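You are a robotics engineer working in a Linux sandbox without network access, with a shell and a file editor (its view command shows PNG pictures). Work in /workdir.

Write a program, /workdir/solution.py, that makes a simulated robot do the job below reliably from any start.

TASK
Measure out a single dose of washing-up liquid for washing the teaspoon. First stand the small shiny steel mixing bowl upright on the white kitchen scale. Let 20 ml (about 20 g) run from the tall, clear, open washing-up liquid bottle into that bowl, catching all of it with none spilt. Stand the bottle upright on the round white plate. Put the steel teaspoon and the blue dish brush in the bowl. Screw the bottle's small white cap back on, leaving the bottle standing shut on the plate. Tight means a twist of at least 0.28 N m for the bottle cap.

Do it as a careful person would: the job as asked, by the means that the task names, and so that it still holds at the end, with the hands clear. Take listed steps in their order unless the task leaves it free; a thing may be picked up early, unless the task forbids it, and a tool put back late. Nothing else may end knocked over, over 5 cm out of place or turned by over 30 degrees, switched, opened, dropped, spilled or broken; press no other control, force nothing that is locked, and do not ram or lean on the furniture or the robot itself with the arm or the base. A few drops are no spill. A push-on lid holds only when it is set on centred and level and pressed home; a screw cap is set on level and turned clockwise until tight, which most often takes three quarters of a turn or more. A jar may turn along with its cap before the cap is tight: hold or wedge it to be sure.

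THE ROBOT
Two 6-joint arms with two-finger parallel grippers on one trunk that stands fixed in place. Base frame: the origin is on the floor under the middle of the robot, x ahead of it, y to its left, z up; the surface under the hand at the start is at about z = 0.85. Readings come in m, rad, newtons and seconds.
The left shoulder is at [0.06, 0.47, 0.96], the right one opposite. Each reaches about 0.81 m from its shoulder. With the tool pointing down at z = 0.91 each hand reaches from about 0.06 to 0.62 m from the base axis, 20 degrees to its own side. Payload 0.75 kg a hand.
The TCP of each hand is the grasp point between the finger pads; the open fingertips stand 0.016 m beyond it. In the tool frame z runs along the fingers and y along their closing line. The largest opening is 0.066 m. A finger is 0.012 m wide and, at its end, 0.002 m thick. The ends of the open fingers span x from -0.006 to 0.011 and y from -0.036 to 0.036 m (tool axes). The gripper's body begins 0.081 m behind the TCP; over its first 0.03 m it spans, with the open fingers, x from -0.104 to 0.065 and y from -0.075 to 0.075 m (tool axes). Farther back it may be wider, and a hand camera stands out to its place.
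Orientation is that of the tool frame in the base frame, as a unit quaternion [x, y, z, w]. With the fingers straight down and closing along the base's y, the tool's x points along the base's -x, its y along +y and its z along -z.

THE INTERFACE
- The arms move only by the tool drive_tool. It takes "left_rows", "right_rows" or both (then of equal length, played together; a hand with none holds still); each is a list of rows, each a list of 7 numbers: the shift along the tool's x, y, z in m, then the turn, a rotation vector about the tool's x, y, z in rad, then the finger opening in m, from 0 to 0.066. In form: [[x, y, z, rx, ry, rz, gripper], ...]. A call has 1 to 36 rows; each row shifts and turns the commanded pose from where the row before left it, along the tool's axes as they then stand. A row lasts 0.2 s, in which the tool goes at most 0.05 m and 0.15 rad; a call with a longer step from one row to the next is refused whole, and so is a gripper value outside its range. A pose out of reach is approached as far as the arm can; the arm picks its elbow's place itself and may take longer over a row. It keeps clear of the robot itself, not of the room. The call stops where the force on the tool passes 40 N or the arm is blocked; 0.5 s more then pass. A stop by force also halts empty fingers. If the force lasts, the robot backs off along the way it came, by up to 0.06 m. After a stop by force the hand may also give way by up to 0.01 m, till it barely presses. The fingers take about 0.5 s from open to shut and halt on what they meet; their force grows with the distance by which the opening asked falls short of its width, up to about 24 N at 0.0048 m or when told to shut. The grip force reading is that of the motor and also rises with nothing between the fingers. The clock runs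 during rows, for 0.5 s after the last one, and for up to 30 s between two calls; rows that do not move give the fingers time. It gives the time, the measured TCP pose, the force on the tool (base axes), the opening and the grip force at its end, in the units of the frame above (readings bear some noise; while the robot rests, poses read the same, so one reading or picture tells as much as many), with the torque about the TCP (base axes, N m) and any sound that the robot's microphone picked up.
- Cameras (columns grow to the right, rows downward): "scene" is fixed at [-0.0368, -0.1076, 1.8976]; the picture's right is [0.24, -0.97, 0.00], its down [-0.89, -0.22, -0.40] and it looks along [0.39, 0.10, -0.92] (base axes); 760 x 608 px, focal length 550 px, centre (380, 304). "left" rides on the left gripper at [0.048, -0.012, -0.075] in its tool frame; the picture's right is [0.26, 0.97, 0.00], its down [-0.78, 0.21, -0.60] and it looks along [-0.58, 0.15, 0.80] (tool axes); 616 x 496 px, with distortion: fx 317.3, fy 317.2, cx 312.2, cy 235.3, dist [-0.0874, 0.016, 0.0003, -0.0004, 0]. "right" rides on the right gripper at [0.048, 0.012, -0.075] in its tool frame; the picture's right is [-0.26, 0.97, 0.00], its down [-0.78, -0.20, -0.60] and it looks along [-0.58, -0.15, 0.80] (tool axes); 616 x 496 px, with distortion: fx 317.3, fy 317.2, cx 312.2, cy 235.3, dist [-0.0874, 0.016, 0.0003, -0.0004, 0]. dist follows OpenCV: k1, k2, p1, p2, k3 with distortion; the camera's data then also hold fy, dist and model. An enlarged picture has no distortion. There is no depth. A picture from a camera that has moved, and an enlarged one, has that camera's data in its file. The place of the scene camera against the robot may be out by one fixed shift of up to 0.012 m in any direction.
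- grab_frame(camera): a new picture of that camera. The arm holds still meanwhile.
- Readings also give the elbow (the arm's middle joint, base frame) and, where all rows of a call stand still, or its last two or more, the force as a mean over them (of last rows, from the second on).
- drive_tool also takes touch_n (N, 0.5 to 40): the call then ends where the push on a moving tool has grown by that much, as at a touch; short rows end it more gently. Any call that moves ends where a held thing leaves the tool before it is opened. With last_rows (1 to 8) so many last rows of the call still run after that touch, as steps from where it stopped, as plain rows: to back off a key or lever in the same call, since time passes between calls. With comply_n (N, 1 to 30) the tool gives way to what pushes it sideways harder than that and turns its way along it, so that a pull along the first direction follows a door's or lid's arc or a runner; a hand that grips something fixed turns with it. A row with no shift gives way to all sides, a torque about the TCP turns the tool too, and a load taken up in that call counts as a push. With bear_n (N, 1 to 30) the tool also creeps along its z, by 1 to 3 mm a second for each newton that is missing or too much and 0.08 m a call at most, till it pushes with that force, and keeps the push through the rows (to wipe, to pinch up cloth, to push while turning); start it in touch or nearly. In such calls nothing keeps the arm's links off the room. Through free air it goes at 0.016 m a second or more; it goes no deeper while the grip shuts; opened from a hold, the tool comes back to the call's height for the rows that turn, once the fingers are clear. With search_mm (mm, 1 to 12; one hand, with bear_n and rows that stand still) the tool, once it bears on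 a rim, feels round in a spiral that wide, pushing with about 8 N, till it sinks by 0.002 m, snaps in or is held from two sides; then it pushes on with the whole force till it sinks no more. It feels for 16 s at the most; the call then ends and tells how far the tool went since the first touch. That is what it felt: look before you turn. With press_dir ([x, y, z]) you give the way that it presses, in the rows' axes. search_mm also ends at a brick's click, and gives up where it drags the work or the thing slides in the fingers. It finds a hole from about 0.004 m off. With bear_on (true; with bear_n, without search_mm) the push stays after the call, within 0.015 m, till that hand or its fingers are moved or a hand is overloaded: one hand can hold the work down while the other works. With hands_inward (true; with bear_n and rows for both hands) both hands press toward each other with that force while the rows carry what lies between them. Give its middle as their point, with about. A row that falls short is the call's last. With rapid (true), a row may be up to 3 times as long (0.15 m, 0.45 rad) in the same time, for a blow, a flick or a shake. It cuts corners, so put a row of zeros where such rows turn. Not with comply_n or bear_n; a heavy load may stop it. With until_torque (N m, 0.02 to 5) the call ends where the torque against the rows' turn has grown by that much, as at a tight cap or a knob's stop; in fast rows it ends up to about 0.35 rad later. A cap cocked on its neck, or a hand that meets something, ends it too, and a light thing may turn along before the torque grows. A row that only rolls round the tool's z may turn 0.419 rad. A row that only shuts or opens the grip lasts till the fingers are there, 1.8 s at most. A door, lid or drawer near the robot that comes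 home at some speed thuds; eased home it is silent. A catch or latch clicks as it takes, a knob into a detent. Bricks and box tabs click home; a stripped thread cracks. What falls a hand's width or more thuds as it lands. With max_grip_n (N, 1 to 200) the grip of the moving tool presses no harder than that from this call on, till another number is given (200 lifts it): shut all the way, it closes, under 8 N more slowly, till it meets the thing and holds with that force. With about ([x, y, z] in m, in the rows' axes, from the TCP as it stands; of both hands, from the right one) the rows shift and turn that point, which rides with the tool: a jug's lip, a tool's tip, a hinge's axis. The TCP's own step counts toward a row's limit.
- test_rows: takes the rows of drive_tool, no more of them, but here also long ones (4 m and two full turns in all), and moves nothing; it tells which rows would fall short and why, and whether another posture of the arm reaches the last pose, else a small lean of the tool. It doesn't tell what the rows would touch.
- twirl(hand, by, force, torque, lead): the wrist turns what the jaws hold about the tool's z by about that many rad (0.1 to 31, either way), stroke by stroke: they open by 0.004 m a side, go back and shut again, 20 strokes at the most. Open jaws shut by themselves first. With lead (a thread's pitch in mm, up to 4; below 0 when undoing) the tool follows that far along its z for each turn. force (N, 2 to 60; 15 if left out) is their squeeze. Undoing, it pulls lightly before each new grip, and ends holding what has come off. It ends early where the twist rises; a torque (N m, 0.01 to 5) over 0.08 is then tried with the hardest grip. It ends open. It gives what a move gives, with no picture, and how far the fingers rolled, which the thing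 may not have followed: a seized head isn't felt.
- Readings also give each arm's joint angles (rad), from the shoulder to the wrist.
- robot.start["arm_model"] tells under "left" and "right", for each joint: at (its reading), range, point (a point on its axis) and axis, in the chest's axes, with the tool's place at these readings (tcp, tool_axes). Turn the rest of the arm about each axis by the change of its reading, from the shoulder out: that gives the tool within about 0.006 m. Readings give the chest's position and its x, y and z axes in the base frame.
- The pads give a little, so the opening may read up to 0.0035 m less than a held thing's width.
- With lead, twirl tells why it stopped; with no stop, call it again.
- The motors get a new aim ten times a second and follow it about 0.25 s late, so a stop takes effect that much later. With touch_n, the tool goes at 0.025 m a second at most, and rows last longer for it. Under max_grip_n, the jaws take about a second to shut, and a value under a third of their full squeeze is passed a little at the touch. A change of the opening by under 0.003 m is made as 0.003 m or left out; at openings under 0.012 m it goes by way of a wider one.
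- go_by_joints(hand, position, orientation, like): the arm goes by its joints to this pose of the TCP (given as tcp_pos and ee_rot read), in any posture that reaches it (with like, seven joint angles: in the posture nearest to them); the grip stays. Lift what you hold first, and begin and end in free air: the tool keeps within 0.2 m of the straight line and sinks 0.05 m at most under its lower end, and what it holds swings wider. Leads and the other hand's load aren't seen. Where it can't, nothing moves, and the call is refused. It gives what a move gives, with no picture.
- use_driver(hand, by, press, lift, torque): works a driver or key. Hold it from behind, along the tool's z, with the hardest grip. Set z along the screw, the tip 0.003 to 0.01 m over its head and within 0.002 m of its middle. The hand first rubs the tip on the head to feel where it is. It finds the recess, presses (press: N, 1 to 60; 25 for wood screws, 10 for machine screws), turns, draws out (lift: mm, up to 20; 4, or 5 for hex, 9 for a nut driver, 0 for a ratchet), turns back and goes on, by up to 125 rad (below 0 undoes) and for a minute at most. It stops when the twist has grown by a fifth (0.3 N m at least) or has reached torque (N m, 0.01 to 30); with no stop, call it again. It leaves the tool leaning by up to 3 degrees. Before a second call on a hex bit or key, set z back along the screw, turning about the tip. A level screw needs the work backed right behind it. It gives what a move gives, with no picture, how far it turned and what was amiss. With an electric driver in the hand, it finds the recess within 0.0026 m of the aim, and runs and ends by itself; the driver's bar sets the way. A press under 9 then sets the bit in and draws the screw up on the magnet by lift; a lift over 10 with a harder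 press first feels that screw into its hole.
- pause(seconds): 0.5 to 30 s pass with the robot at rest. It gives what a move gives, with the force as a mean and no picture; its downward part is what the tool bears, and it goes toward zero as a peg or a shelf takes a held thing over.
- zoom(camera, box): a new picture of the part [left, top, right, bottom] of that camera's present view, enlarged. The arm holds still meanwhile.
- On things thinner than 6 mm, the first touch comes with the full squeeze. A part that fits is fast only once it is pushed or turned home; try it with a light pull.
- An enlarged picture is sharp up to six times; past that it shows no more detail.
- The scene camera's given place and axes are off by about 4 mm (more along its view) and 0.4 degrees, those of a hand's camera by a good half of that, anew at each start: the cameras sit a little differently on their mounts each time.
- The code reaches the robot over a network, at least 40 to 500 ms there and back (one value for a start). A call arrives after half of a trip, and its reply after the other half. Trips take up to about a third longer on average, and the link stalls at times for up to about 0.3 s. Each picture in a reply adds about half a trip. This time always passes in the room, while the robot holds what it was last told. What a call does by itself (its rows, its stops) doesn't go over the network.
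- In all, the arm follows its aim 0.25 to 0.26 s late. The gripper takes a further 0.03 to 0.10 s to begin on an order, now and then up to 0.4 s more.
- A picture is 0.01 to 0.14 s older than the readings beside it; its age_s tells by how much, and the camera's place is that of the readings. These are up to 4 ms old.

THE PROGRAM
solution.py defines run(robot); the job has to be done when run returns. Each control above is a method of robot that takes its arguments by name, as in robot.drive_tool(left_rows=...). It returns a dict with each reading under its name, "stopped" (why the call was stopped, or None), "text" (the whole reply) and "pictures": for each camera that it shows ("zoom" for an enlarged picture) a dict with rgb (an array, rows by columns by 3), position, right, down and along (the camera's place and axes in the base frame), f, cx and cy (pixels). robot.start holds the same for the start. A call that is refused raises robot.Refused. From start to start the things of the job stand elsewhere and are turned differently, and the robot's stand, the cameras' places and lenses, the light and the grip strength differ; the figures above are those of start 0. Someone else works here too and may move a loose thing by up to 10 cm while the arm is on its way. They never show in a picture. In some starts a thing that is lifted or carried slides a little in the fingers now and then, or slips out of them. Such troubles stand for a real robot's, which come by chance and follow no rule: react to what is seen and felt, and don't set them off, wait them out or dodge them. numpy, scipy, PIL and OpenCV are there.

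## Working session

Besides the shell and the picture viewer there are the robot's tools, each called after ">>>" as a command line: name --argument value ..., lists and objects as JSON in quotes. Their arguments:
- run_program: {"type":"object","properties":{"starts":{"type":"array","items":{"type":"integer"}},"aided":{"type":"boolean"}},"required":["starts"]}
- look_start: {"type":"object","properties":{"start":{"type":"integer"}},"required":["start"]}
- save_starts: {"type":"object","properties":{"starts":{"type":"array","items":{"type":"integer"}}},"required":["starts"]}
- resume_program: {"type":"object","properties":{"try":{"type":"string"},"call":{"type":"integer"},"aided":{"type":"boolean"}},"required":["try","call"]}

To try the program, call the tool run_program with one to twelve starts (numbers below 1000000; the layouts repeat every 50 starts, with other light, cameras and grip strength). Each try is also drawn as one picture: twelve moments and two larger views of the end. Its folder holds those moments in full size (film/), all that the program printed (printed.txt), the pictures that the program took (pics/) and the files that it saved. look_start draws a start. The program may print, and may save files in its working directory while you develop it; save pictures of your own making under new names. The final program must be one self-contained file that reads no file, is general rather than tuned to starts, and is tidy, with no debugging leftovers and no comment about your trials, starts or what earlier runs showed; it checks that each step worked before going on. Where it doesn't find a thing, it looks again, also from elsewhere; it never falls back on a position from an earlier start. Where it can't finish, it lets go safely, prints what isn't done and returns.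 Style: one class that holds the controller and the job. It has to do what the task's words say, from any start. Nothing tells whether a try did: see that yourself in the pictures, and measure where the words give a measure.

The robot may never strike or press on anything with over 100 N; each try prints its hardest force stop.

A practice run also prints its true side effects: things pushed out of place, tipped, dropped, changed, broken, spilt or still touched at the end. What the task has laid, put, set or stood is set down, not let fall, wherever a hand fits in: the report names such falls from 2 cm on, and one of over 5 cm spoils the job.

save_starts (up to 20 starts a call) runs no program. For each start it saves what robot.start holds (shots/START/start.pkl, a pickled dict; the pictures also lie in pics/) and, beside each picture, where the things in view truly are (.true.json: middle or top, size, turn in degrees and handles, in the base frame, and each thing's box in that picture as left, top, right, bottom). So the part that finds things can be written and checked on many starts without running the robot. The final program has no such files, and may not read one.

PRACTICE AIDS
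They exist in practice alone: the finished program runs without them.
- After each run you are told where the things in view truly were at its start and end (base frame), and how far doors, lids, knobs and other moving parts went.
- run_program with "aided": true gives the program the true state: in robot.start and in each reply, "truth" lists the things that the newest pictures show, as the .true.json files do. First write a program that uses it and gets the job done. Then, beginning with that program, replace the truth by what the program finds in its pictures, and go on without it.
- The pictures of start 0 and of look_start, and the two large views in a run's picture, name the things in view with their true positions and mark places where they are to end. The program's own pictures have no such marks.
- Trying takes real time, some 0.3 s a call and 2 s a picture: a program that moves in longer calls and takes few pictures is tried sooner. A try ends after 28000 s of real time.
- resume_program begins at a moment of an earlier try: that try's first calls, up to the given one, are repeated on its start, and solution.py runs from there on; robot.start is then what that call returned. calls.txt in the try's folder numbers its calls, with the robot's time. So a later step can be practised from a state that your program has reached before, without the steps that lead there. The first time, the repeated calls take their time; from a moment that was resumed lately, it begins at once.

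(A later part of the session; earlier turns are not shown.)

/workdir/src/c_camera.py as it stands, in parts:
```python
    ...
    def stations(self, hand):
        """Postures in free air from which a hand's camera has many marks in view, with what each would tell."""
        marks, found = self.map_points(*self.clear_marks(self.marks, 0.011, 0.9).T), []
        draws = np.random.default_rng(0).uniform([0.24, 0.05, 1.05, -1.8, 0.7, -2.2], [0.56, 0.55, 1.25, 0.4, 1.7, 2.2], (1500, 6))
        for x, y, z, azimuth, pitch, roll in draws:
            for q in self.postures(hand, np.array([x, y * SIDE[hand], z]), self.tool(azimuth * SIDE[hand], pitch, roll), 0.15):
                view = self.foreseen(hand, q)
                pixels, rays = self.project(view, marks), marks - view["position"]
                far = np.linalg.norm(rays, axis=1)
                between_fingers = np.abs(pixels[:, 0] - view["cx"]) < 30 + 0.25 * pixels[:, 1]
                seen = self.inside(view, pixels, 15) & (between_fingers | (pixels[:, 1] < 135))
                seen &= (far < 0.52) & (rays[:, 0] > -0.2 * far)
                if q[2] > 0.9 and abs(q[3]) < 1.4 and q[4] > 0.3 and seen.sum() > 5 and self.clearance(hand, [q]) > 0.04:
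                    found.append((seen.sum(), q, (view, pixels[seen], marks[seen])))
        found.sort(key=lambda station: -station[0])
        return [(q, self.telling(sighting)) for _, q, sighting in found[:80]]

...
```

```bash
cd /workdir && sed -i 's/self.clear_marks(self.marks, 0.011, 0.9)/self.clear_marks(self.marks, 0.011, 0.97)/' src/c_camera.py && for k in 36 2 15 21; do echo "=== $k"; grep -B9 -A1 "stopped in row" runs/023_start$k/log.txt | grep -v "^ \|^$" | grep -v RuntimeError | cut -c1-330 | head -12; done
```

```text
=== 36
[228 331.6 r955]   drive 1 l p [ 0.3046 -0.0982  0.8855] err [ 0.7 -1.7  1.8] [-0.4 -0.8 -0.1] q [ 1.01  0.87  0.89  0.54  1.16 -1.62] F [3.5, -5.0, 5.1] T [0.33, 0.07, -0.16] gap 0.0251 0
[229 332.4 r955]   drive 1 l p [ 0.3043 -0.0984  0.8827] err [0.2 0.2 0.5] [-0.  -0.1 -0. ] q [ 1.01  0.87  0.89  0.54  1.16 -1.62] F [-2.2, 3.8, 4.0] T [0.28, 0.08, -0.16] gap 0.0251 0
[230 333.2 r956]   drive 1 l p [ 0.3049 -0.0994  0.8811] err [ 0.9 -0.9  1.8] [-0.1 -0.2  0. ] q [ 1.01  0.87  0.89  0.54  1.15 -1.62] F [2.5, -3.5, 5.5] T [0.35, 0.05, -0.2] gap 0.0251 0
[231 334.0 r958]   drive 1 l p [ 0.3048 -0.0991  0.879 ] err [ 0.8 -0.9  2.5] [-0.3 -0.4 -0.1] q [ 1.01  0.87  0.89  0.54  1.15 -1.63] F [3.3, -5.1, 5.7] T [0.3, 0.03, -0.18] gap 0.0251 0
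[232 334.7 r959]   drive 1 l p [ 0.3039 -0.0978  0.8741] err [-0.1  0.1  0.4] [ 0.  -0.3 -0.1] q [ 1.01  0.88  0.91  0.54  1.14 -1.63] F [-6.7, 10.9, 2.3] T [-0.2, -0.16, 0.13] gap 0.0251 0
[233 335.5 r960]   drive 1 l p [ 0.3036 -0.0976  0.8719] err [-0.3  0.   1. ] [ 0.3 -0.2 -0.1] q [ 1.01  0.88  0.91  0.54  1.14 -1.63] F [-1.9, 5.2, 4.4] T [0.23, 0.15, -0.16] gap 0.0251 0
[234 336.3 r961]   drive 1 l p [ 0.3042 -0.0981  0.8716] err [ 0.3 -0.7  3.5] [-0.2 -0.2  0.2] q [ 1.01  0.88  0.91  0.55  1.14 -1.64] F [12.4, -13.5, 10.2] T [0.49, 0.19, -0.18] gap 0.0253 1
[235 337.0 r962]   drive 1 l p [ 0.3041 -0.0981  0.8716] err [ 0.2 -1.   6.3] [-0.3 -0.2 -0. ] q [ 1.01  0.88  0.91  0.55  1.14 -1.64] F [-3.3, 8.4, 7.6] T [0.0, -0.2, 0.13] gap 0.0253 1
[236 338.2 r963]   fingers 0 l p [ 0.304  -0.0989  0.8702]  q [ 1.01  0.88  0.91  0.55  1.13 -1.64] F [6.7, -7.1, 8.6] T [0.35, 0.1, -0.22] gap 0.0068 33
[237 340.5 r969]    call drive_tool {} stopped: stopped in row 6 (left hand): the held thing left the tool; the commanded pose is now the measured o | 
[237 340.5 r969]   drive 6 l p [ 0.3028 -0.0961  0.9243] err [-1.3  2.  -7.4] [ 1.3  0.2 -0. ] q [ 1.02  0.85  0.79  0.5   1.29 -1.54] F [-6.7, 9.7, -2.7] T [-0.22, -0.16, 0.17] gap 0.0000 24
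--
=== 2
[283 451.3 r1254] LOCATE brush left fit 0.84 OK [ 0.3453  0.338   0.85   -1.5678] moved 0.7 off [-4.7  8. ] 0.2 v283_left.pkl 0.1s
[284 453.2 r1256]   drive 5 l p [0.3459 0.3469 0.8903] err [ 0.7 -0.3  0.5] [ 0.1 -0.5  0.4] q [ 0.59  0.13  2.05 -0.32  1.18  2.33] F [1.2, -1.2, 6.6] T [0.07, 0.25, 0.12] gap 0.0448 0
[285 454.1 r1256]   drive 1 l p [0.3439 0.3464 0.8874] err [-1.3 -0.7 -0.4] [-0.2  0.1 -0.5] q [ 0.59  0.13  2.06 -0.31  1.17  2.31] F [2.3, -2.3, 5.1] T [0.27, 0.15, 0.06] gap 0.0448 0
[286 455.0 r1257]   drive 1 l p [0.3435 0.3465 0.8858] err [-1.  -0.1  1.2] [-0.3 -0.2 -0.2] q [ 0.59  0.13  2.07 -0.31  1.16  2.31] F [1.3, -2.8, 6.4] T [0.24, 0.21, 0.07] gap 0.0448 0
[287 455.9 r1258]   drive 1 l p [0.344  0.3458 0.8834] err [-0.7 -0.9  1.3] [-0.3  0.1 -0.4] q [ 0.59  0.14  2.07 -0.31  1.15  2.31] F [0.6, -1.2, 5.6] T [0.22, 0.27, 0.14] gap 0.0448 0
[288 456.8 r1259]   drive 1 l p [0.3447 0.3471 0.8809] err [-0.2  0.2  1.2] [ 0.2 -0.1 -0.2] q [ 0.59  0.15  2.07 -0.32  1.15  2.33] F [1.1, 0.5, 5.8] T [0.16, 0.24, 0.11] gap 0.0448 0
[289 457.7 r1260]   drive 1 l p [0.3447 0.3467 0.879 ] err [-0.4 -0.3  1.7] [ 0.2  0.  -0.3] q [ 0.59  0.15  2.07 -0.32  1.14  2.33] F [0.3, -0.5, 6.2] T [0.28, 0.21, 0.04] gap 0.0448 0
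[290 458.6 r1261]   drive 1 l p [0.3446 0.3466 0.8774] err [-0.7 -0.6  2.6] [ 0.1  0.1 -0.4] q [ 0.59  0.15  2.07 -0.32  1.14  2.33] F [1.6, -1.6, 5.9] T [0.22, 0.2, 0.04] gap 0.0448 0
[291 459.8 r1263]   fingers 0 l p [0.3443 0.3469 0.8765]  q [ 0.6   0.15  2.07 -0.32  1.13  2.34] F [2.8, -2.8, 8.9] T [0.09, 0.29, 0.13] gap 0.0205 26
[292 462.1 r1265]    call drive_tool {} stopped: stopped in row 5 (left hand): the held thing left the tool; the commanded pose is now the measured o | 
[292 462.1 r1265]   drive 6 l p [0.3437 0.3457 0.9266] err [ -0.9  -0.9 -10.8] [-0.3 -0.1 -0.3] q [ 0.6   0.06  2.   -0.3   1.29  2.27] F [-4.3, 2.4, -3.2] T [-0.17, -0.25, -0.16] gap 0.0000 18
--
=== 15
[293 542.6 r1211] LOCATE brush left fit 0.87 OK [0.3517 0.3438 0.85   1.5134] moved 0.5 off [-7.3 -5.2] -0.3 v293_left.pkl 0.1s
[294 545.3 r1212]   drive 5 l p [0.352  0.3345 0.8916] err [ 0.8 -0.1  1.8] [ 0.1 -0.3 -0.3] q [ 0.22  0.01  2.2   0.44  0.91 -1.68] F [1.9, -1.3, 6.8] T [0.13, 0.34, -0.14] gap 0.0449 0
[295 546.5 r1213]   drive 1 l p [0.3518 0.3347 0.8884] err [0.6 0.1 0.6] [ 0.2 -0.4  0. ] q [ 0.22  0.02  2.21  0.44  0.9  -1.68] F [3.0, 1.3, 8.0] T [0.02, 0.34, -0.17] gap 0.0449 0
[296 547.7 r1214]   drive 1 l p [0.3514 0.3347 0.886 ] err [-0.9 -0.2  0.7] [ 0.1 -0.   0.2] q [ 0.23  0.02  2.22  0.44  0.89 -1.68] F [3.5, 1.3, 7.7] T [0.04, 0.33, -0.18] gap 0.0449 0
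[297 548.8 r1215]   drive 1 l p [0.3508 0.3349 0.8833] err [-1.2  0.   0.7] [ 0.1 -0.   0.3] q [ 0.23  0.02  2.22  0.45  0.88 -1.68] F [2.5, -0.3, 8.9] T [0.07, 0.35, -0.17] gap 0.0449 0
[298 550.1 r1216]   drive 1 l p [0.3504 0.3347 0.8809] err [-1.4 -0.1  0.9] [ 0.1 -0.1  0.3] q [ 0.23  0.03  2.23  0.45  0.87 -1.69] F [3.4, 1.7, 7.1] T [0.03, 0.32, -0.13] gap 0.0449 0
[299 551.3 r1217]   drive 1 l p [0.3501 0.3348 0.8785] err [-1.4  0.1  1.1] [ 0.1 -0.3  0.4] q [ 0.23  0.03  2.23  0.45  0.86 -1.69] F [2.6, 0.9, 8.1] T [0.06, 0.36, -0.16] gap 0.0449 0
[300 552.4 r1218]   drive 1 l p [0.3491 0.3348 0.875 ] err [-2.1  0.2  0.2] [0.3 0.2 0.4] q [ 0.23  0.04  2.23  0.45  0.86 -1.69] F [-1.3, 1.4, 7.2] T [0.05, 0.14, -0.07] gap 0.0449 0
[301 553.9 r1219]   fingers 0 l p [0.349  0.3338 0.875 ]  q [ 0.23  0.04  2.23  0.46  0.86 -1.7 ] F [0.4, 0.8, 5.3] T [-0.06, 0.12, -0.04] gap 0.0206 31
[302 556.5 r1222]    call drive_tool {} stopped: stopped in row 6 (left hand): the held thing left the tool; the commanded pose is now the measured o | 
[302 556.5 r1222]   drive 6 l p [0.3468 0.3342 0.9288] err [-2.3 -0.6 -6.2] [-0.2  0.1  0.3] q [ 0.23 -0.07  2.15  0.4   1.04 -1.59] F [2.9, -0.6, 1.7] T [0.12, 0.27, -0.11] gap 0.0000 24
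--
=== 21
[283 435.0 r1065]   drive 1 l p [ 0.3459 -0.1222  0.8815] err [-0.9 -0.2  1.8] [-0.1 -0.1 -0.2] q [ 1.03  0.89  0.87  0.36  0.93 -1.04] F [-0.5, 1.4, 1.7] T [0.05, 0.12, -0.01] gap 0.0246 0
[284 435.8 r1066]   drive 1 l p [ 0.3458 -0.1216  0.8767] err [-1.1  0.5 -0.1] [-0.  -0.2 -0.3] q [ 1.03  0.89  0.88  0.36  0.92 -1.05] F [-9.5, 13.7, 1.1] T [-0.17, -0.25, 0.11] gap 0.0246 0
[285 436.7 r1068]   drive 1 l p [ 0.3452 -0.1207  0.8709] err [-1.7  1.4 -3.1] [ 0.5  0.2 -0.3] q [ 1.03  0.9   0.88  0.36  0.92 -1.05] F [-5.6, 7.9, 4.7] T [0.36, 0.11, -0.15] gap 0.0246 0
[286 437.6 r1069]   drive 1 l p [ 0.3454 -0.1214  0.8695] err [-1.6  0.7 -1.6] [ 0.2  0.1 -0.2] q [ 1.03  0.9   0.88  0.36  0.92 -1.05] F [-2.2, 3.5, 3.6] T [0.38, 0.11, -0.17] gap 0.0246 0
[287 438.4 r1070]   drive 1 l p [ 0.3459 -0.1218  0.8684] err [-1.1  0.2  0.2] [ 0.1  0.1 -0.3] q [ 1.03  0.9   0.88  0.36  0.91 -1.06] F [1.1, -0.8, 6.5] T [0.38, 0.12, -0.16] gap 0.0246 0
[288 439.2 r1071]   drive 1 l p [ 0.3462 -0.1219  0.8684] err [-0.9  0.2  3. ] [-0.1  0.3 -0.2] q [ 1.03  0.9   0.88  0.37  0.91 -1.06] F [5.8, -10.1, 10.8] T [0.57, 0.22, -0.2] gap 0.0250 2
[289 440.4 r1073]   fingers 0 l p [ 0.3473 -0.1225  0.8675]  q [ 1.03  0.9   0.88  0.37  0.9  -1.06] F [4.7, -8.6, 7.4] T [0.13, 0.24, -0.09] gap 0.0013 32
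[290 442.3 r1075]   drive 6 l p [ 0.3458 -0.121   0.9226] err [-0.4  0.9 -5.8] [ 0.9 -0.3 -0.5] q [ 1.03  0.87  0.76  0.32  1.07 -1.  ] F [-1.8, 2.2, -7.8] T [-0.32, -0.19, 0.1] gap 0.0013 33
[290 442.3 r1075]   choose cost 2.26 best 2.13 7465 q [ 0.65  0.67  0.91  0.06  0.85 -0.04] room 0.014 0.4s
[291 444.5 r1078]    call drive_tool {} stopped: stopped in row 6 (left hand): the held thing left the tool; the commanded pose is now the measured o | 
[291 444.5 r1078]   drive 14 l p [ 0.4283 -0.0773  1.0281] err [-155.4 -137.7   25.1] [  8.3 -10.4 -46.3] q [ 0.91  0.71  0.76  0.26  1.03 -0.71] F [-20.3, 24.5, -10.4] T [-0.2, -0.33, 0.16] gap 0.0000 25
--
```

```bash
cd /workdir && awk '/STEP put_spoon_in/{f=1} f' runs/023_start21/log.txt | grep -v "^  File\|^    \|^$" | cut -c1-250 | head -90
```

```text
[243 369.0 r932] ==== STEP put_spoon_in
[244 369.0 r934] LOCATE spoon scene fit 0.63 OK [ 0.3598 -0.0104  0.85    1.0434] moved 0.4 off [9.8 3.6] 0.8 v244_scene.pkl 1.5s
[244 369.0 r934]   choose cost 0.87 best 0.00 378 q [ 0.97  0.78  0.85  0.32  1.36 -1.18] room 0.025 0.0s
[245 376.9 r945]   drive 31 l p [ 0.344  -0.0417  0.9274] err [3.9 2.5 3.6] [ 0.5 -0.7  0.5] q [ 0.96  0.78  0.84  0.3   1.37 -1.16] F [-14.1, 20.0, -2.9] T [0.34, 0.2, -0.09] gap 0.0656 0
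[247 378.0 r949] LOCATE spoon left fit 0.59 OK [ 0.3598 -0.0112  0.85    1.0515] moved 0.8 off [9.8 2.8] 1.2 v247_left.pkl 0.1s
[248 379.9 r951]   drive 5 l p [ 0.3417 -0.0464  0.8853] err [ 1.3 -1.3  2.5] [ 0.  -0.6  0.2] q [ 0.97  0.81  0.93  0.32  1.25 -1.2 ] F [3.7, -5.0, 6.1] T [0.39, 0.12, -0.12] gap 0.0256 0
[249 380.7 r954]   drive 1 l p [ 0.34   -0.0466  0.8831] err [-0.4 -1.5  2.3] [ 0.  -0.5 -0.2] q [ 0.97  0.81  0.94  0.32  1.25 -1.2 ] F [9.9, -12.7, 3.1] T [0.34, 0.2, -0.07] gap 0.0256 0
[250 381.6 r956]   drive 1 l p [ 0.3395 -0.0475  0.8819] err [-0.2 -0.5  2.5] [-0.3 -0.1  0.1] q [ 0.97  0.81  0.94  0.33  1.24 -1.2 ] F [3.4, -4.6, 5.9] T [0.35, 0.17, -0.18] gap 0.0256 0
[251 382.4 r958]   drive 1 l p [ 0.3393 -0.0463  0.8762] err [-0.5  0.5 -0.4] [-0.2 -0.1  0.1] q [ 0.97  0.81  0.96  0.33  1.22 -1.21] F [3.8, -5.4, 5.6] T [0.37, 0.13, -0.15] gap 0.0256 0
[252 383.2 r960]   drive 1 l p [ 0.3384 -0.0457  0.8725] err [-1.5  0.9 -1.2] [ 0.1 -0.  -0.1] q [ 0.97  0.82  0.96  0.33  1.22 -1.21] F [-5.3, 7.1, 2.8] T [0.02, -0.13, 0.06] gap 0.0256 0
[253 384.1 r961]   drive 1 l p [ 0.3382 -0.0462  0.8697] err [-1.7  0.2 -1.2] [ 0.2 -0.  -0.2] q [ 0.97  0.82  0.96  0.33  1.22 -1.21] F [0.6, 0.5, 5.5] T [0.37, 0.12, -0.13] gap 0.0256 0
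[254 384.9 r963]   drive 1 l p [ 0.3381 -0.0465  0.8682] err [-1.9 -0.5  0.1] [ 0.2 -0.1 -0.2] q [ 0.97  0.82  0.96  0.33  1.21 -1.22] F [1.2, -0.5, 4.2] T [0.38, 0.14, -0.09] gap 0.0256 0
[255 385.7 r964]   drive 1 l p [ 0.3387 -0.047   0.8662] err [-1.4 -1.2  0.9] [-0.  -0.3 -0.3] q [ 0.97  0.83  0.97  0.33  1.21 -1.22] F [3.4, -4.8, 5.9] T [0.42, 0.14, -0.15] gap 0.0256 0
[256 386.5 r966]   drive 1 l p [ 0.339  -0.0471  0.8662] err [-1.2 -1.5  3.7] [-0.3 -0.1 -0.3] q [ 0.97  0.83  0.97  0.34  1.21 -1.23] F [4.1, -4.2, 9.4] T [0.2, -0.08, -0.04] gap 0.0259 1
[257 387.3 r967]   drive 1 l p [ 0.3392 -0.0471  0.8662] err [-1.1 -1.7  6.6] [-0.5 -0.1 -0.3] q [ 0.97  0.83  0.97  0.34  1.2  -1.23] F [9.7, -9.4, 15.1] T [0.62, 0.26, -0.22] gap 0.0262 2
[258 388.5 r969]   fingers 0 l p [ 0.3374 -0.047   0.8662]  q [ 0.97  0.82  0.97  0.34  1.21 -1.22] F [1.5, -0.1, 13.8] T [0.41, 0.18, -0.15] gap 0.0000 25
[258 388.5 r969] MISHAP put_spoon_in Traceback (most recent call last):
RuntimeError: the spoon isn't held
[259 389.7 r973]   fingers 0.03 l p [ 0.3431 -0.0492  0.8667]  q [ 0.97  0.82  0.97  0.34  1.18 -1.23] F [12.7, -14.0, 12.9] T [0.41, 0.12, -0.15] gap 0.0294 0
[260 392.0 r977]   drive 8 l p [ 0.3521 -0.0248  0.9442] err [-5.9 -1.3 -2.1] [ 0.5  0.2 -0.6] q [ 0.93  0.71  0.91  0.33  1.36 -1.21] F [-1.4, 0.7, -8.3] T [-0.33, -0.12, 0.07] gap 0.0301 0
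[261 399.1 r990]   drive 32 l p [0.2029 0.6267 1.1565] err [ 2.9 -3.3 -3.5] [-1.  -0.3 -1. ] q [-0.85 -0.43  1.66  0.02  1.91 -0.01] F [8.2, 8.5, 9.0] T [0.2, -0.36, -0.07] gap 0.0659 0
[261 399.1 r990] ==== STEP put_spoon_in
[262 399.1 r991] LOCATE bowl scene fit 0.60 OK [ 0.5702  0.0663  0.868  -0.0034] moved 0.5 off [7.2 2.3]  v262_scene.pkl 1.4s
[262 399.1 r991]   choose cost 0.00 best 0.00 4 q [ 0.83  0.06  1.62 -0.03  1.29  0.17] room 0.122 0.0s
[263 405.5 r1003]   drive 28 l p [0.3433 0.1741 1.0289] err [1.4 1.3 0.9] [ 0.2 -0.6  0.3] q [ 0.83  0.06  1.62 -0.04  1.29  0.18] F [-9.4, 12.6, -4.3] T [0.29, 0.25, -0.02] gap 0.0659 0
[268 409.6 r1014] WEIGH 195 q6 -0.17
[269 416.2 r1026]   drive 29 l p [0.2027 0.625  1.1589] err [ 2.7 -5.  -1.1] [-1.5 -0.7 -1.2] q [-0.85 -0.43  1.65  0.03  1.92 -0.01] F [6.9, 5.9, 6.4] T [0.28, -0.21, 0.08] gap 0.0659 0
[270 416.2 r1027] LOCATE spoon scene fit 0.16 LOW [ 0.3734 -0.0288  0.85    1.3366] moved 22.2 off [19.4 64.2] 9.6 v270_scene.pkl 1.4s
[270 416.2 r1027] SEARCH spoon scene
[272 416.2 r1044] LOCATE spoon scene fit 0.52 OK [ 0.364  -0.0882  0.85    1.1381] moved 3.4 off [10.   4.8] -1.8 v272_scene.pkl 9.9s
[273 416.2 r1045] LOCATE spoon scene fit 0.28 LOW [0.6008 0.4924 0.85   1.6785] moved 16.2 off [246.8 585.4] 29.2 v273_scene.pkl 1.3s
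[274 416.2 r1046] LOCATE spoon scene fit 0.30 LOW [0.5958 0.4922 0.85   1.5701] moved 3.0 off [241.8 585.2] 23.0 v274_scene.pkl 1.0s
[275 416.2 r1047] LOCATE spoon scene fit 0.37 LOW [ 0.2948 -0.681   0.85   -1.567 ] moved 3.2 off [ -59.2 -588. ] -156.8 v275_scene.pkl 1.3s
[276 416.2 r1048] LOCATE spoon scene fit 0.32 LOW [ 0.2904 -0.5752  0.85   -1.6324] moved 9.3 off [ -63.6 -482.2] -160.5 v276_scene.pkl 1.2s
[276 416.2 r1048]   choose cost 1.88 best 0.00 378 q [ 1.03  0.86  0.77  0.33  1.06 -1.01] room 0.004 0.0s
[277 429.4 r1057]   drive 33 l p [ 0.3475 -0.1214  0.9295] err [0.8 0.4 2.8] [ 0.4 -0.2  0.4] q [ 1.03  0.86  0.75  0.32  1.07 -0.99] F [-15.9, 26.5, -2.7] T [0.32, 0.31, -0.1] gap 0.0659 0
[279 430.5 r1060] LOCATE spoon left fit 0.45 ok [ 0.364  -0.0882  0.85    1.1537] moved 0.0 off [10.   4.8] -0.9 v279_left.pkl 0.1s
[280 432.5 r1062]   drive 5 l p [ 0.3488 -0.1249  0.8898] err [ 1.7 -2.8  4.2] [-0.4 -0.7 -0.1] q [ 1.03  0.89  0.84  0.34  0.94 -1.04] F [4.5, -6.7, 6.1] T [0.34, 0.11, -0.14] gap 0.0246 0
[281 433.4 r1063]   drive 1 l p [ 0.3479 -0.1241  0.8861] err [ 0.8 -2.   2.4] [-0.5 -0.5 -0.1] q [ 1.03  0.89  0.85  0.35  0.94 -1.04] F [14.4, -23.9, -0.9] T [0.3, 0.05, -0.07] gap 0.0246 0
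[282 434.2 r1064]   drive 1 l p [ 0.3458 -0.1218  0.883 ] err [-2.1  0.7 -0.6] [0.2 0.3 0.2] q [ 1.03  0.89  0.86  0.35  0.94 -1.03] F [13.3, -22.9, -2.7] T [-0.3, -0.23, 0.1] gap 0.0246 0
[283 435.0 r1065]   drive 1 l p [ 0.3459 -0.1222  0.8815] err [-0.9 -0.2  1.8] [-0.1 -0.1 -0.2] q [ 1.03  0.89  0.87  0.36  0.93 -1.04] F [-0.5, 1.4, 1.7] T [0.05, 0.12, -0.01] gap 0.0246 0
[284 435.8 r1066]   drive 1 l p [ 0.3458 -0.1216  0.8767] err [-1.1  0.5 -0.1] [-0.  -0.2 -0.3] q [ 1.03  0.89  0.88  0.36  0.92 -1.05] F [-9.5, 13.7, 1.1] T [-0.17, -0.25, 0.11] gap 0.0246 0
[285 436.7 r1068]   drive 1 l p [ 0.3452 -0.1207  0.8709] err [-1.7  1.4 -3.1] [ 0.5  0.2 -0.3] q [ 1.03  0.9   0.88  0.36  0.92 -1.05] F [-5.6, 7.9, 4.7] T [0.36, 0.11, -0.15] gap 0.0246 0
[286 437.6 r1069]   drive 1 l p [ 0.3454 -0.1214  0.8695] err [-1.6  0.7 -1.6] [ 0.2  0.1 -0.2] q [ 1.03  0.9   0.88  0.36  0.92 -1.05] F [-2.2, 3.5, 3.6] T [0.38, 0.11, -0.17] gap 0.0246 0
[287 438.4 r1070]   drive 1 l p [ 0.3459 -0.1218  0.8684] err [-1.1  0.2  0.2] [ 0.1  0.1 -0.3] q [ 1.03  0.9   0.88  0.36  0.91 -1.06] F [1.1, -0.8, 6.5] T [0.38, 0.12, -0.16] gap 0.0246 0
[288 439.2 r1071]   drive 1 l p [ 0.3462 -0.1219  0.8684] err [-0.9  0.2  3. ] [-0.1  0.3 -0.2] q [ 1.03  0.9   0.88  0.37  0.91 -1.06] F [5.8, -10.1, 10.8] T [0.57, 0.22, -0.2] gap 0.0250 2
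[289 440.4 r1073]   fingers 0 l p [ 0.3473 -0.1225  0.8675]  q [ 1.03  0.9   0.88  0.37  0.9  -1.06] F [4.7, -8.6, 7.4] T [0.13, 0.24, -0.09] gap 0.0013 32
[290 442.3 r1075]   drive 6 l p [ 0.3458 -0.121   0.9226] err [-0.4  0.9 -5.8] [ 0.9 -0.3 -0.5] q [ 1.03  0.87  0.76  0.32  1.07 -1.  ] F [-1.8, 2.2, -7.8] T [-0.32, -0.19, 0.1] gap 0.0013 33
[290 442.3 r1075]   choose cost 2.26 best 2.13 7465 q [ 0.65  0.67  0.91  0.06  0.85 -0.04] room 0.014 0.4s
[291 444.5 r1078]    call drive_tool {} stopped: stopped in row 6 (left hand): the held thing left the tool; the commanded pose is now the measured o | 
[291 444.5 r1078]   drive 14 l p [ 0.4283 -0.0773  1.0281] err [-155.4 -137.7   25.1] [  8.3 -10.4 -46.3] q [ 0.91  0.71  0.76  0.26  1.03 -0.71] F [-20.3, 24.5, -10.4] T [-0.2, -0.33, 0.16] gap 0.0000 25
[291 444.5 r1078] MISHAP put_spoon_in Traceback (most recent call last):
RuntimeError: the left arm was stopped in row 6 (left hand): the held thing left the tool; the commanded pose is now the measured one
[292 445.6 r1079]   fingers 0 l p [ 0.4274 -0.0781  1.0275]  q [ 0.91  0.71  0.76  0.26  1.03 -0.71] F [-18.4, 23.9, -8.7] T [-0.23, -0.28, 0.14] gap 0.0000 25
[293 446.8 r1080]   fingers 0.03 l p [ 0.4267 -0.0796  1.0282]  q [ 0.91  0.71  0.76  0.27  1.03 -0.72] F [2.9, -3.9, 5.4] T [0.41, 0.15, -0.06] gap 0.0301 0
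[295 449.9 r1084]   drive 8 l p [ 0.4043 -0.0311  1.0815] err [ -6.2  -3.3 -12.1] [ 0.8  0.8 -0.8] q [ 0.88  0.49  0.95  0.29  1.08 -0.75] F [17.7, -22.9, 5.8] T [-0.21, -0.32, 0.13] gap 0.0301 0
[296 456.3 r1091]   drive 29 l p [0.2011 0.628  1.1528] err [ 1.1 -2.  -7.2] [-1.1  0.5 -0.9] q [-0.85 -0.42  1.67  0.01  1.91 -0.01] F [8.3, 7.9, 9.5] T [0.24, -0.3, -0.03] gap 0.0659 0
[296 456.3 r1091] ==== STEP put_spoon_in
[297 456.3 r1092] LOCATE bowl scene fit 0.61 OK [ 0.5704  0.0663  0.868  -0.0034] moved 0.2 off [7.4 2.3]  v297_scene.pkl 1.1s
[297 456.3 r1092]   choose cost 0.00 best 0.00 4 q [ 0.83  0.06  1.62 -0.03  1.29  0.17] room 0.122 0.0s
[298 462.8 r1100]   drive 28 l p [0.3412 0.1752 1.0229] err [-0.7  2.5 -5.1] [ 0.2  0.  -0.1] q [ 0.82  0.05  1.64 -0.03  1.28  0.17] F [-9.6, 11.0, -4.9] T [0.28, 0.28, -0.01] gap 0.0659 0
[303 466.9 r1107] WEIGH 195 q6 -0.17
[304 473.3 r1114]   drive 28 l p [0.2022 0.6267 1.153 ] err [ 2.2 -3.3 -7. ] [-1.3  0.1 -1.2] q [-0.85 -0.43  1.67  0.01  1.91 -0.01] F [5.1, 4.3, 0.3] T [0.38, -0.2, 0.08] gap 0.0659 0
[305 473.3 r1115] LOCATE spoon scene fit 0.17 LOW [ 0.4343 -0.059   0.85    1.7554] moved 16.1 off [-7.7 81. ] 174.6 v305_scene.pkl 0.9s
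[305 473.3 r1115] SEARCH spoon scene
[307 473.3 r1125] LOCATE spoon scene fit 0.28 LOW [0.6024 0.4928 0.85   1.6717] moved 14.6 off [160.4 632.8] 169.8 v307_scene.pkl 4.9s
[308 473.3 r1126] LOCATE spoon scene fit 0.30 LOW [0.595  0.4922 0.85   1.5565] moved 3.4 off [153.  632.2] 163.2 v308_scene.pkl 1.1s
[309 473.3 r1127] LOCATE spoon scene fit 0.38 LOW [ 0.2948 -0.681   0.85   -1.567 ] moved 3.2 off [-147.2 -541. ] -15.8 v309_scene.pkl 1.0s
[310 473.3 r1128] LOCATE spoon scene fit 0.33 LOW [ 0.6744 -0.0978  0.85   -1.7002] moved 1.8 off [232.4  42.2] -23.4 v310_scene.pkl 1.1s
[311 473.3 r1129] LOCATE spoon scene fit 0.27 LOW [ 0.6706 -0.472   0.85    1.68  ] moved 3.6 off [ 228.6 -332. ] 170.3 v311_scene.pkl 0.9s
[311 473.3 r1129] SEARCH spoon scene
[313 473.3 r1139] LOCATE spoon scene fit 0.28 LOW [0.602  0.4924 0.85   1.6717] moved 15.1 off [160.  632.4] 169.8 v313_scene.pkl 5.0s
[314 473.3 r1140] LOCATE spoon scene fit 0.31 LOW [0.5978 0.4926 0.85   1.5497] moved 2.5 off [155.8 632.6] 162.8 v314_scene.pkl 1.1s
[315 473.3 r1141] LOCATE spoon scene fit 0.38 LOW [ 0.2948 -0.6806  0.85   -1.567 ] moved 3.2 off [-147.2 -540.6] -15.8 v315_scene.pkl 0.9s
[316 473.3 r1142] LOCATE spoon scene fit 0.24 LOW [ 0.679  -0.4716  0.85    1.5582] moved 12.0 off [ 237.  -331.6] 163.3 v316_scene.pkl 1.2s
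[317 473.3 r1143] LOCATE spoon scene fit 0.32 LOW [ 0.6744 -0.0978  0.85   -1.7002] moved 1.8 off [232.4  42.2] -23.4 v317_scene.pkl 1.0s
[317 473.3 r1143]   choose cost 0.30 best 0.00 24 q [ 0.85 -0.36  1.69 -0.    1.28  0.  ] room 0.036 0.0s
[317 473.3 r1143]   choose cost 0.30 best 0.00 24 q [ 0.85 -0.36  1.69 -0.    1.28  0.  ] room 0.036 0.0s
[318 491.3 r1151]   drive 30 r p [ 0.2839 -0.2096  1.1548] err [-1.1  2.7 -4.3] [-0.7  0.1 -0.7] q [ 0.87 -0.35  1.7  -0.02  1.28  0.03] F [0.3, -0.6, 6.8] T [-0.15, 0.23, -0.02] gap 0.0659 0
[318 491.3 r1151] SEARCH spoon right
[321 492.4 r1163] LOCATE spoon right fit 0.31 LOW [0.3042 0.5238 0.85   2.0169] moved 13.6 off [-137.8  663.8] -170.4 v321_right.pkl 5.4s
[322 492.4 r1164] LOCATE spoon right fit 0.32 LOW [0.3896 0.2934 0.85   2.0845] moved 10.7 off [-52.4 433.4] -166.6 v322_right.pkl 0.9s
[323 492.4 r1165] LOCATE spoon right fit 0.55 OK [ 0.6728 -0.413   0.85   -1.703 ] moved 11.9 off [ 230.8 -273. ] -23.6 v323_right.pkl 1.2s
[324 492.4 r1166] LOCATE spoon right fit 0.44 ok [ 0.294  -0.058   0.85   -1.5746] moved 7.2 off [-148.   82.] -16.2 v324_right.pkl 0.8s
[325 492.4 r1167] LOCATE spoon right fit 0.34 LOW [0.3878 0.2976 0.85   2.0807] moved 13.7 off [-54.2 437.6] -166.8 v325_right.pkl 1.1s
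[326 504.3 r1175]   drive 30 r p [ 0.1998 -0.6235  1.1568] err [-0.2  6.5 -3.2] [ 1.5 -0.4  0.7] q [-0.85 -0.44  1.67  0.02  1.92 -0.01] F [-2.7, 4.5, -5.2] T [-0.18, -0.23, -0.02] gap 0.0659 0
[326 504.3 r1175]   choose NONE of 378 0.0s
[326 504.3 r1175] MISHAP put_spoon_in Traceback (most recent call last):
RuntimeError: the left arm has no way to do it
[326 504.3 r1175] ==== STEP put_spoon_in
```

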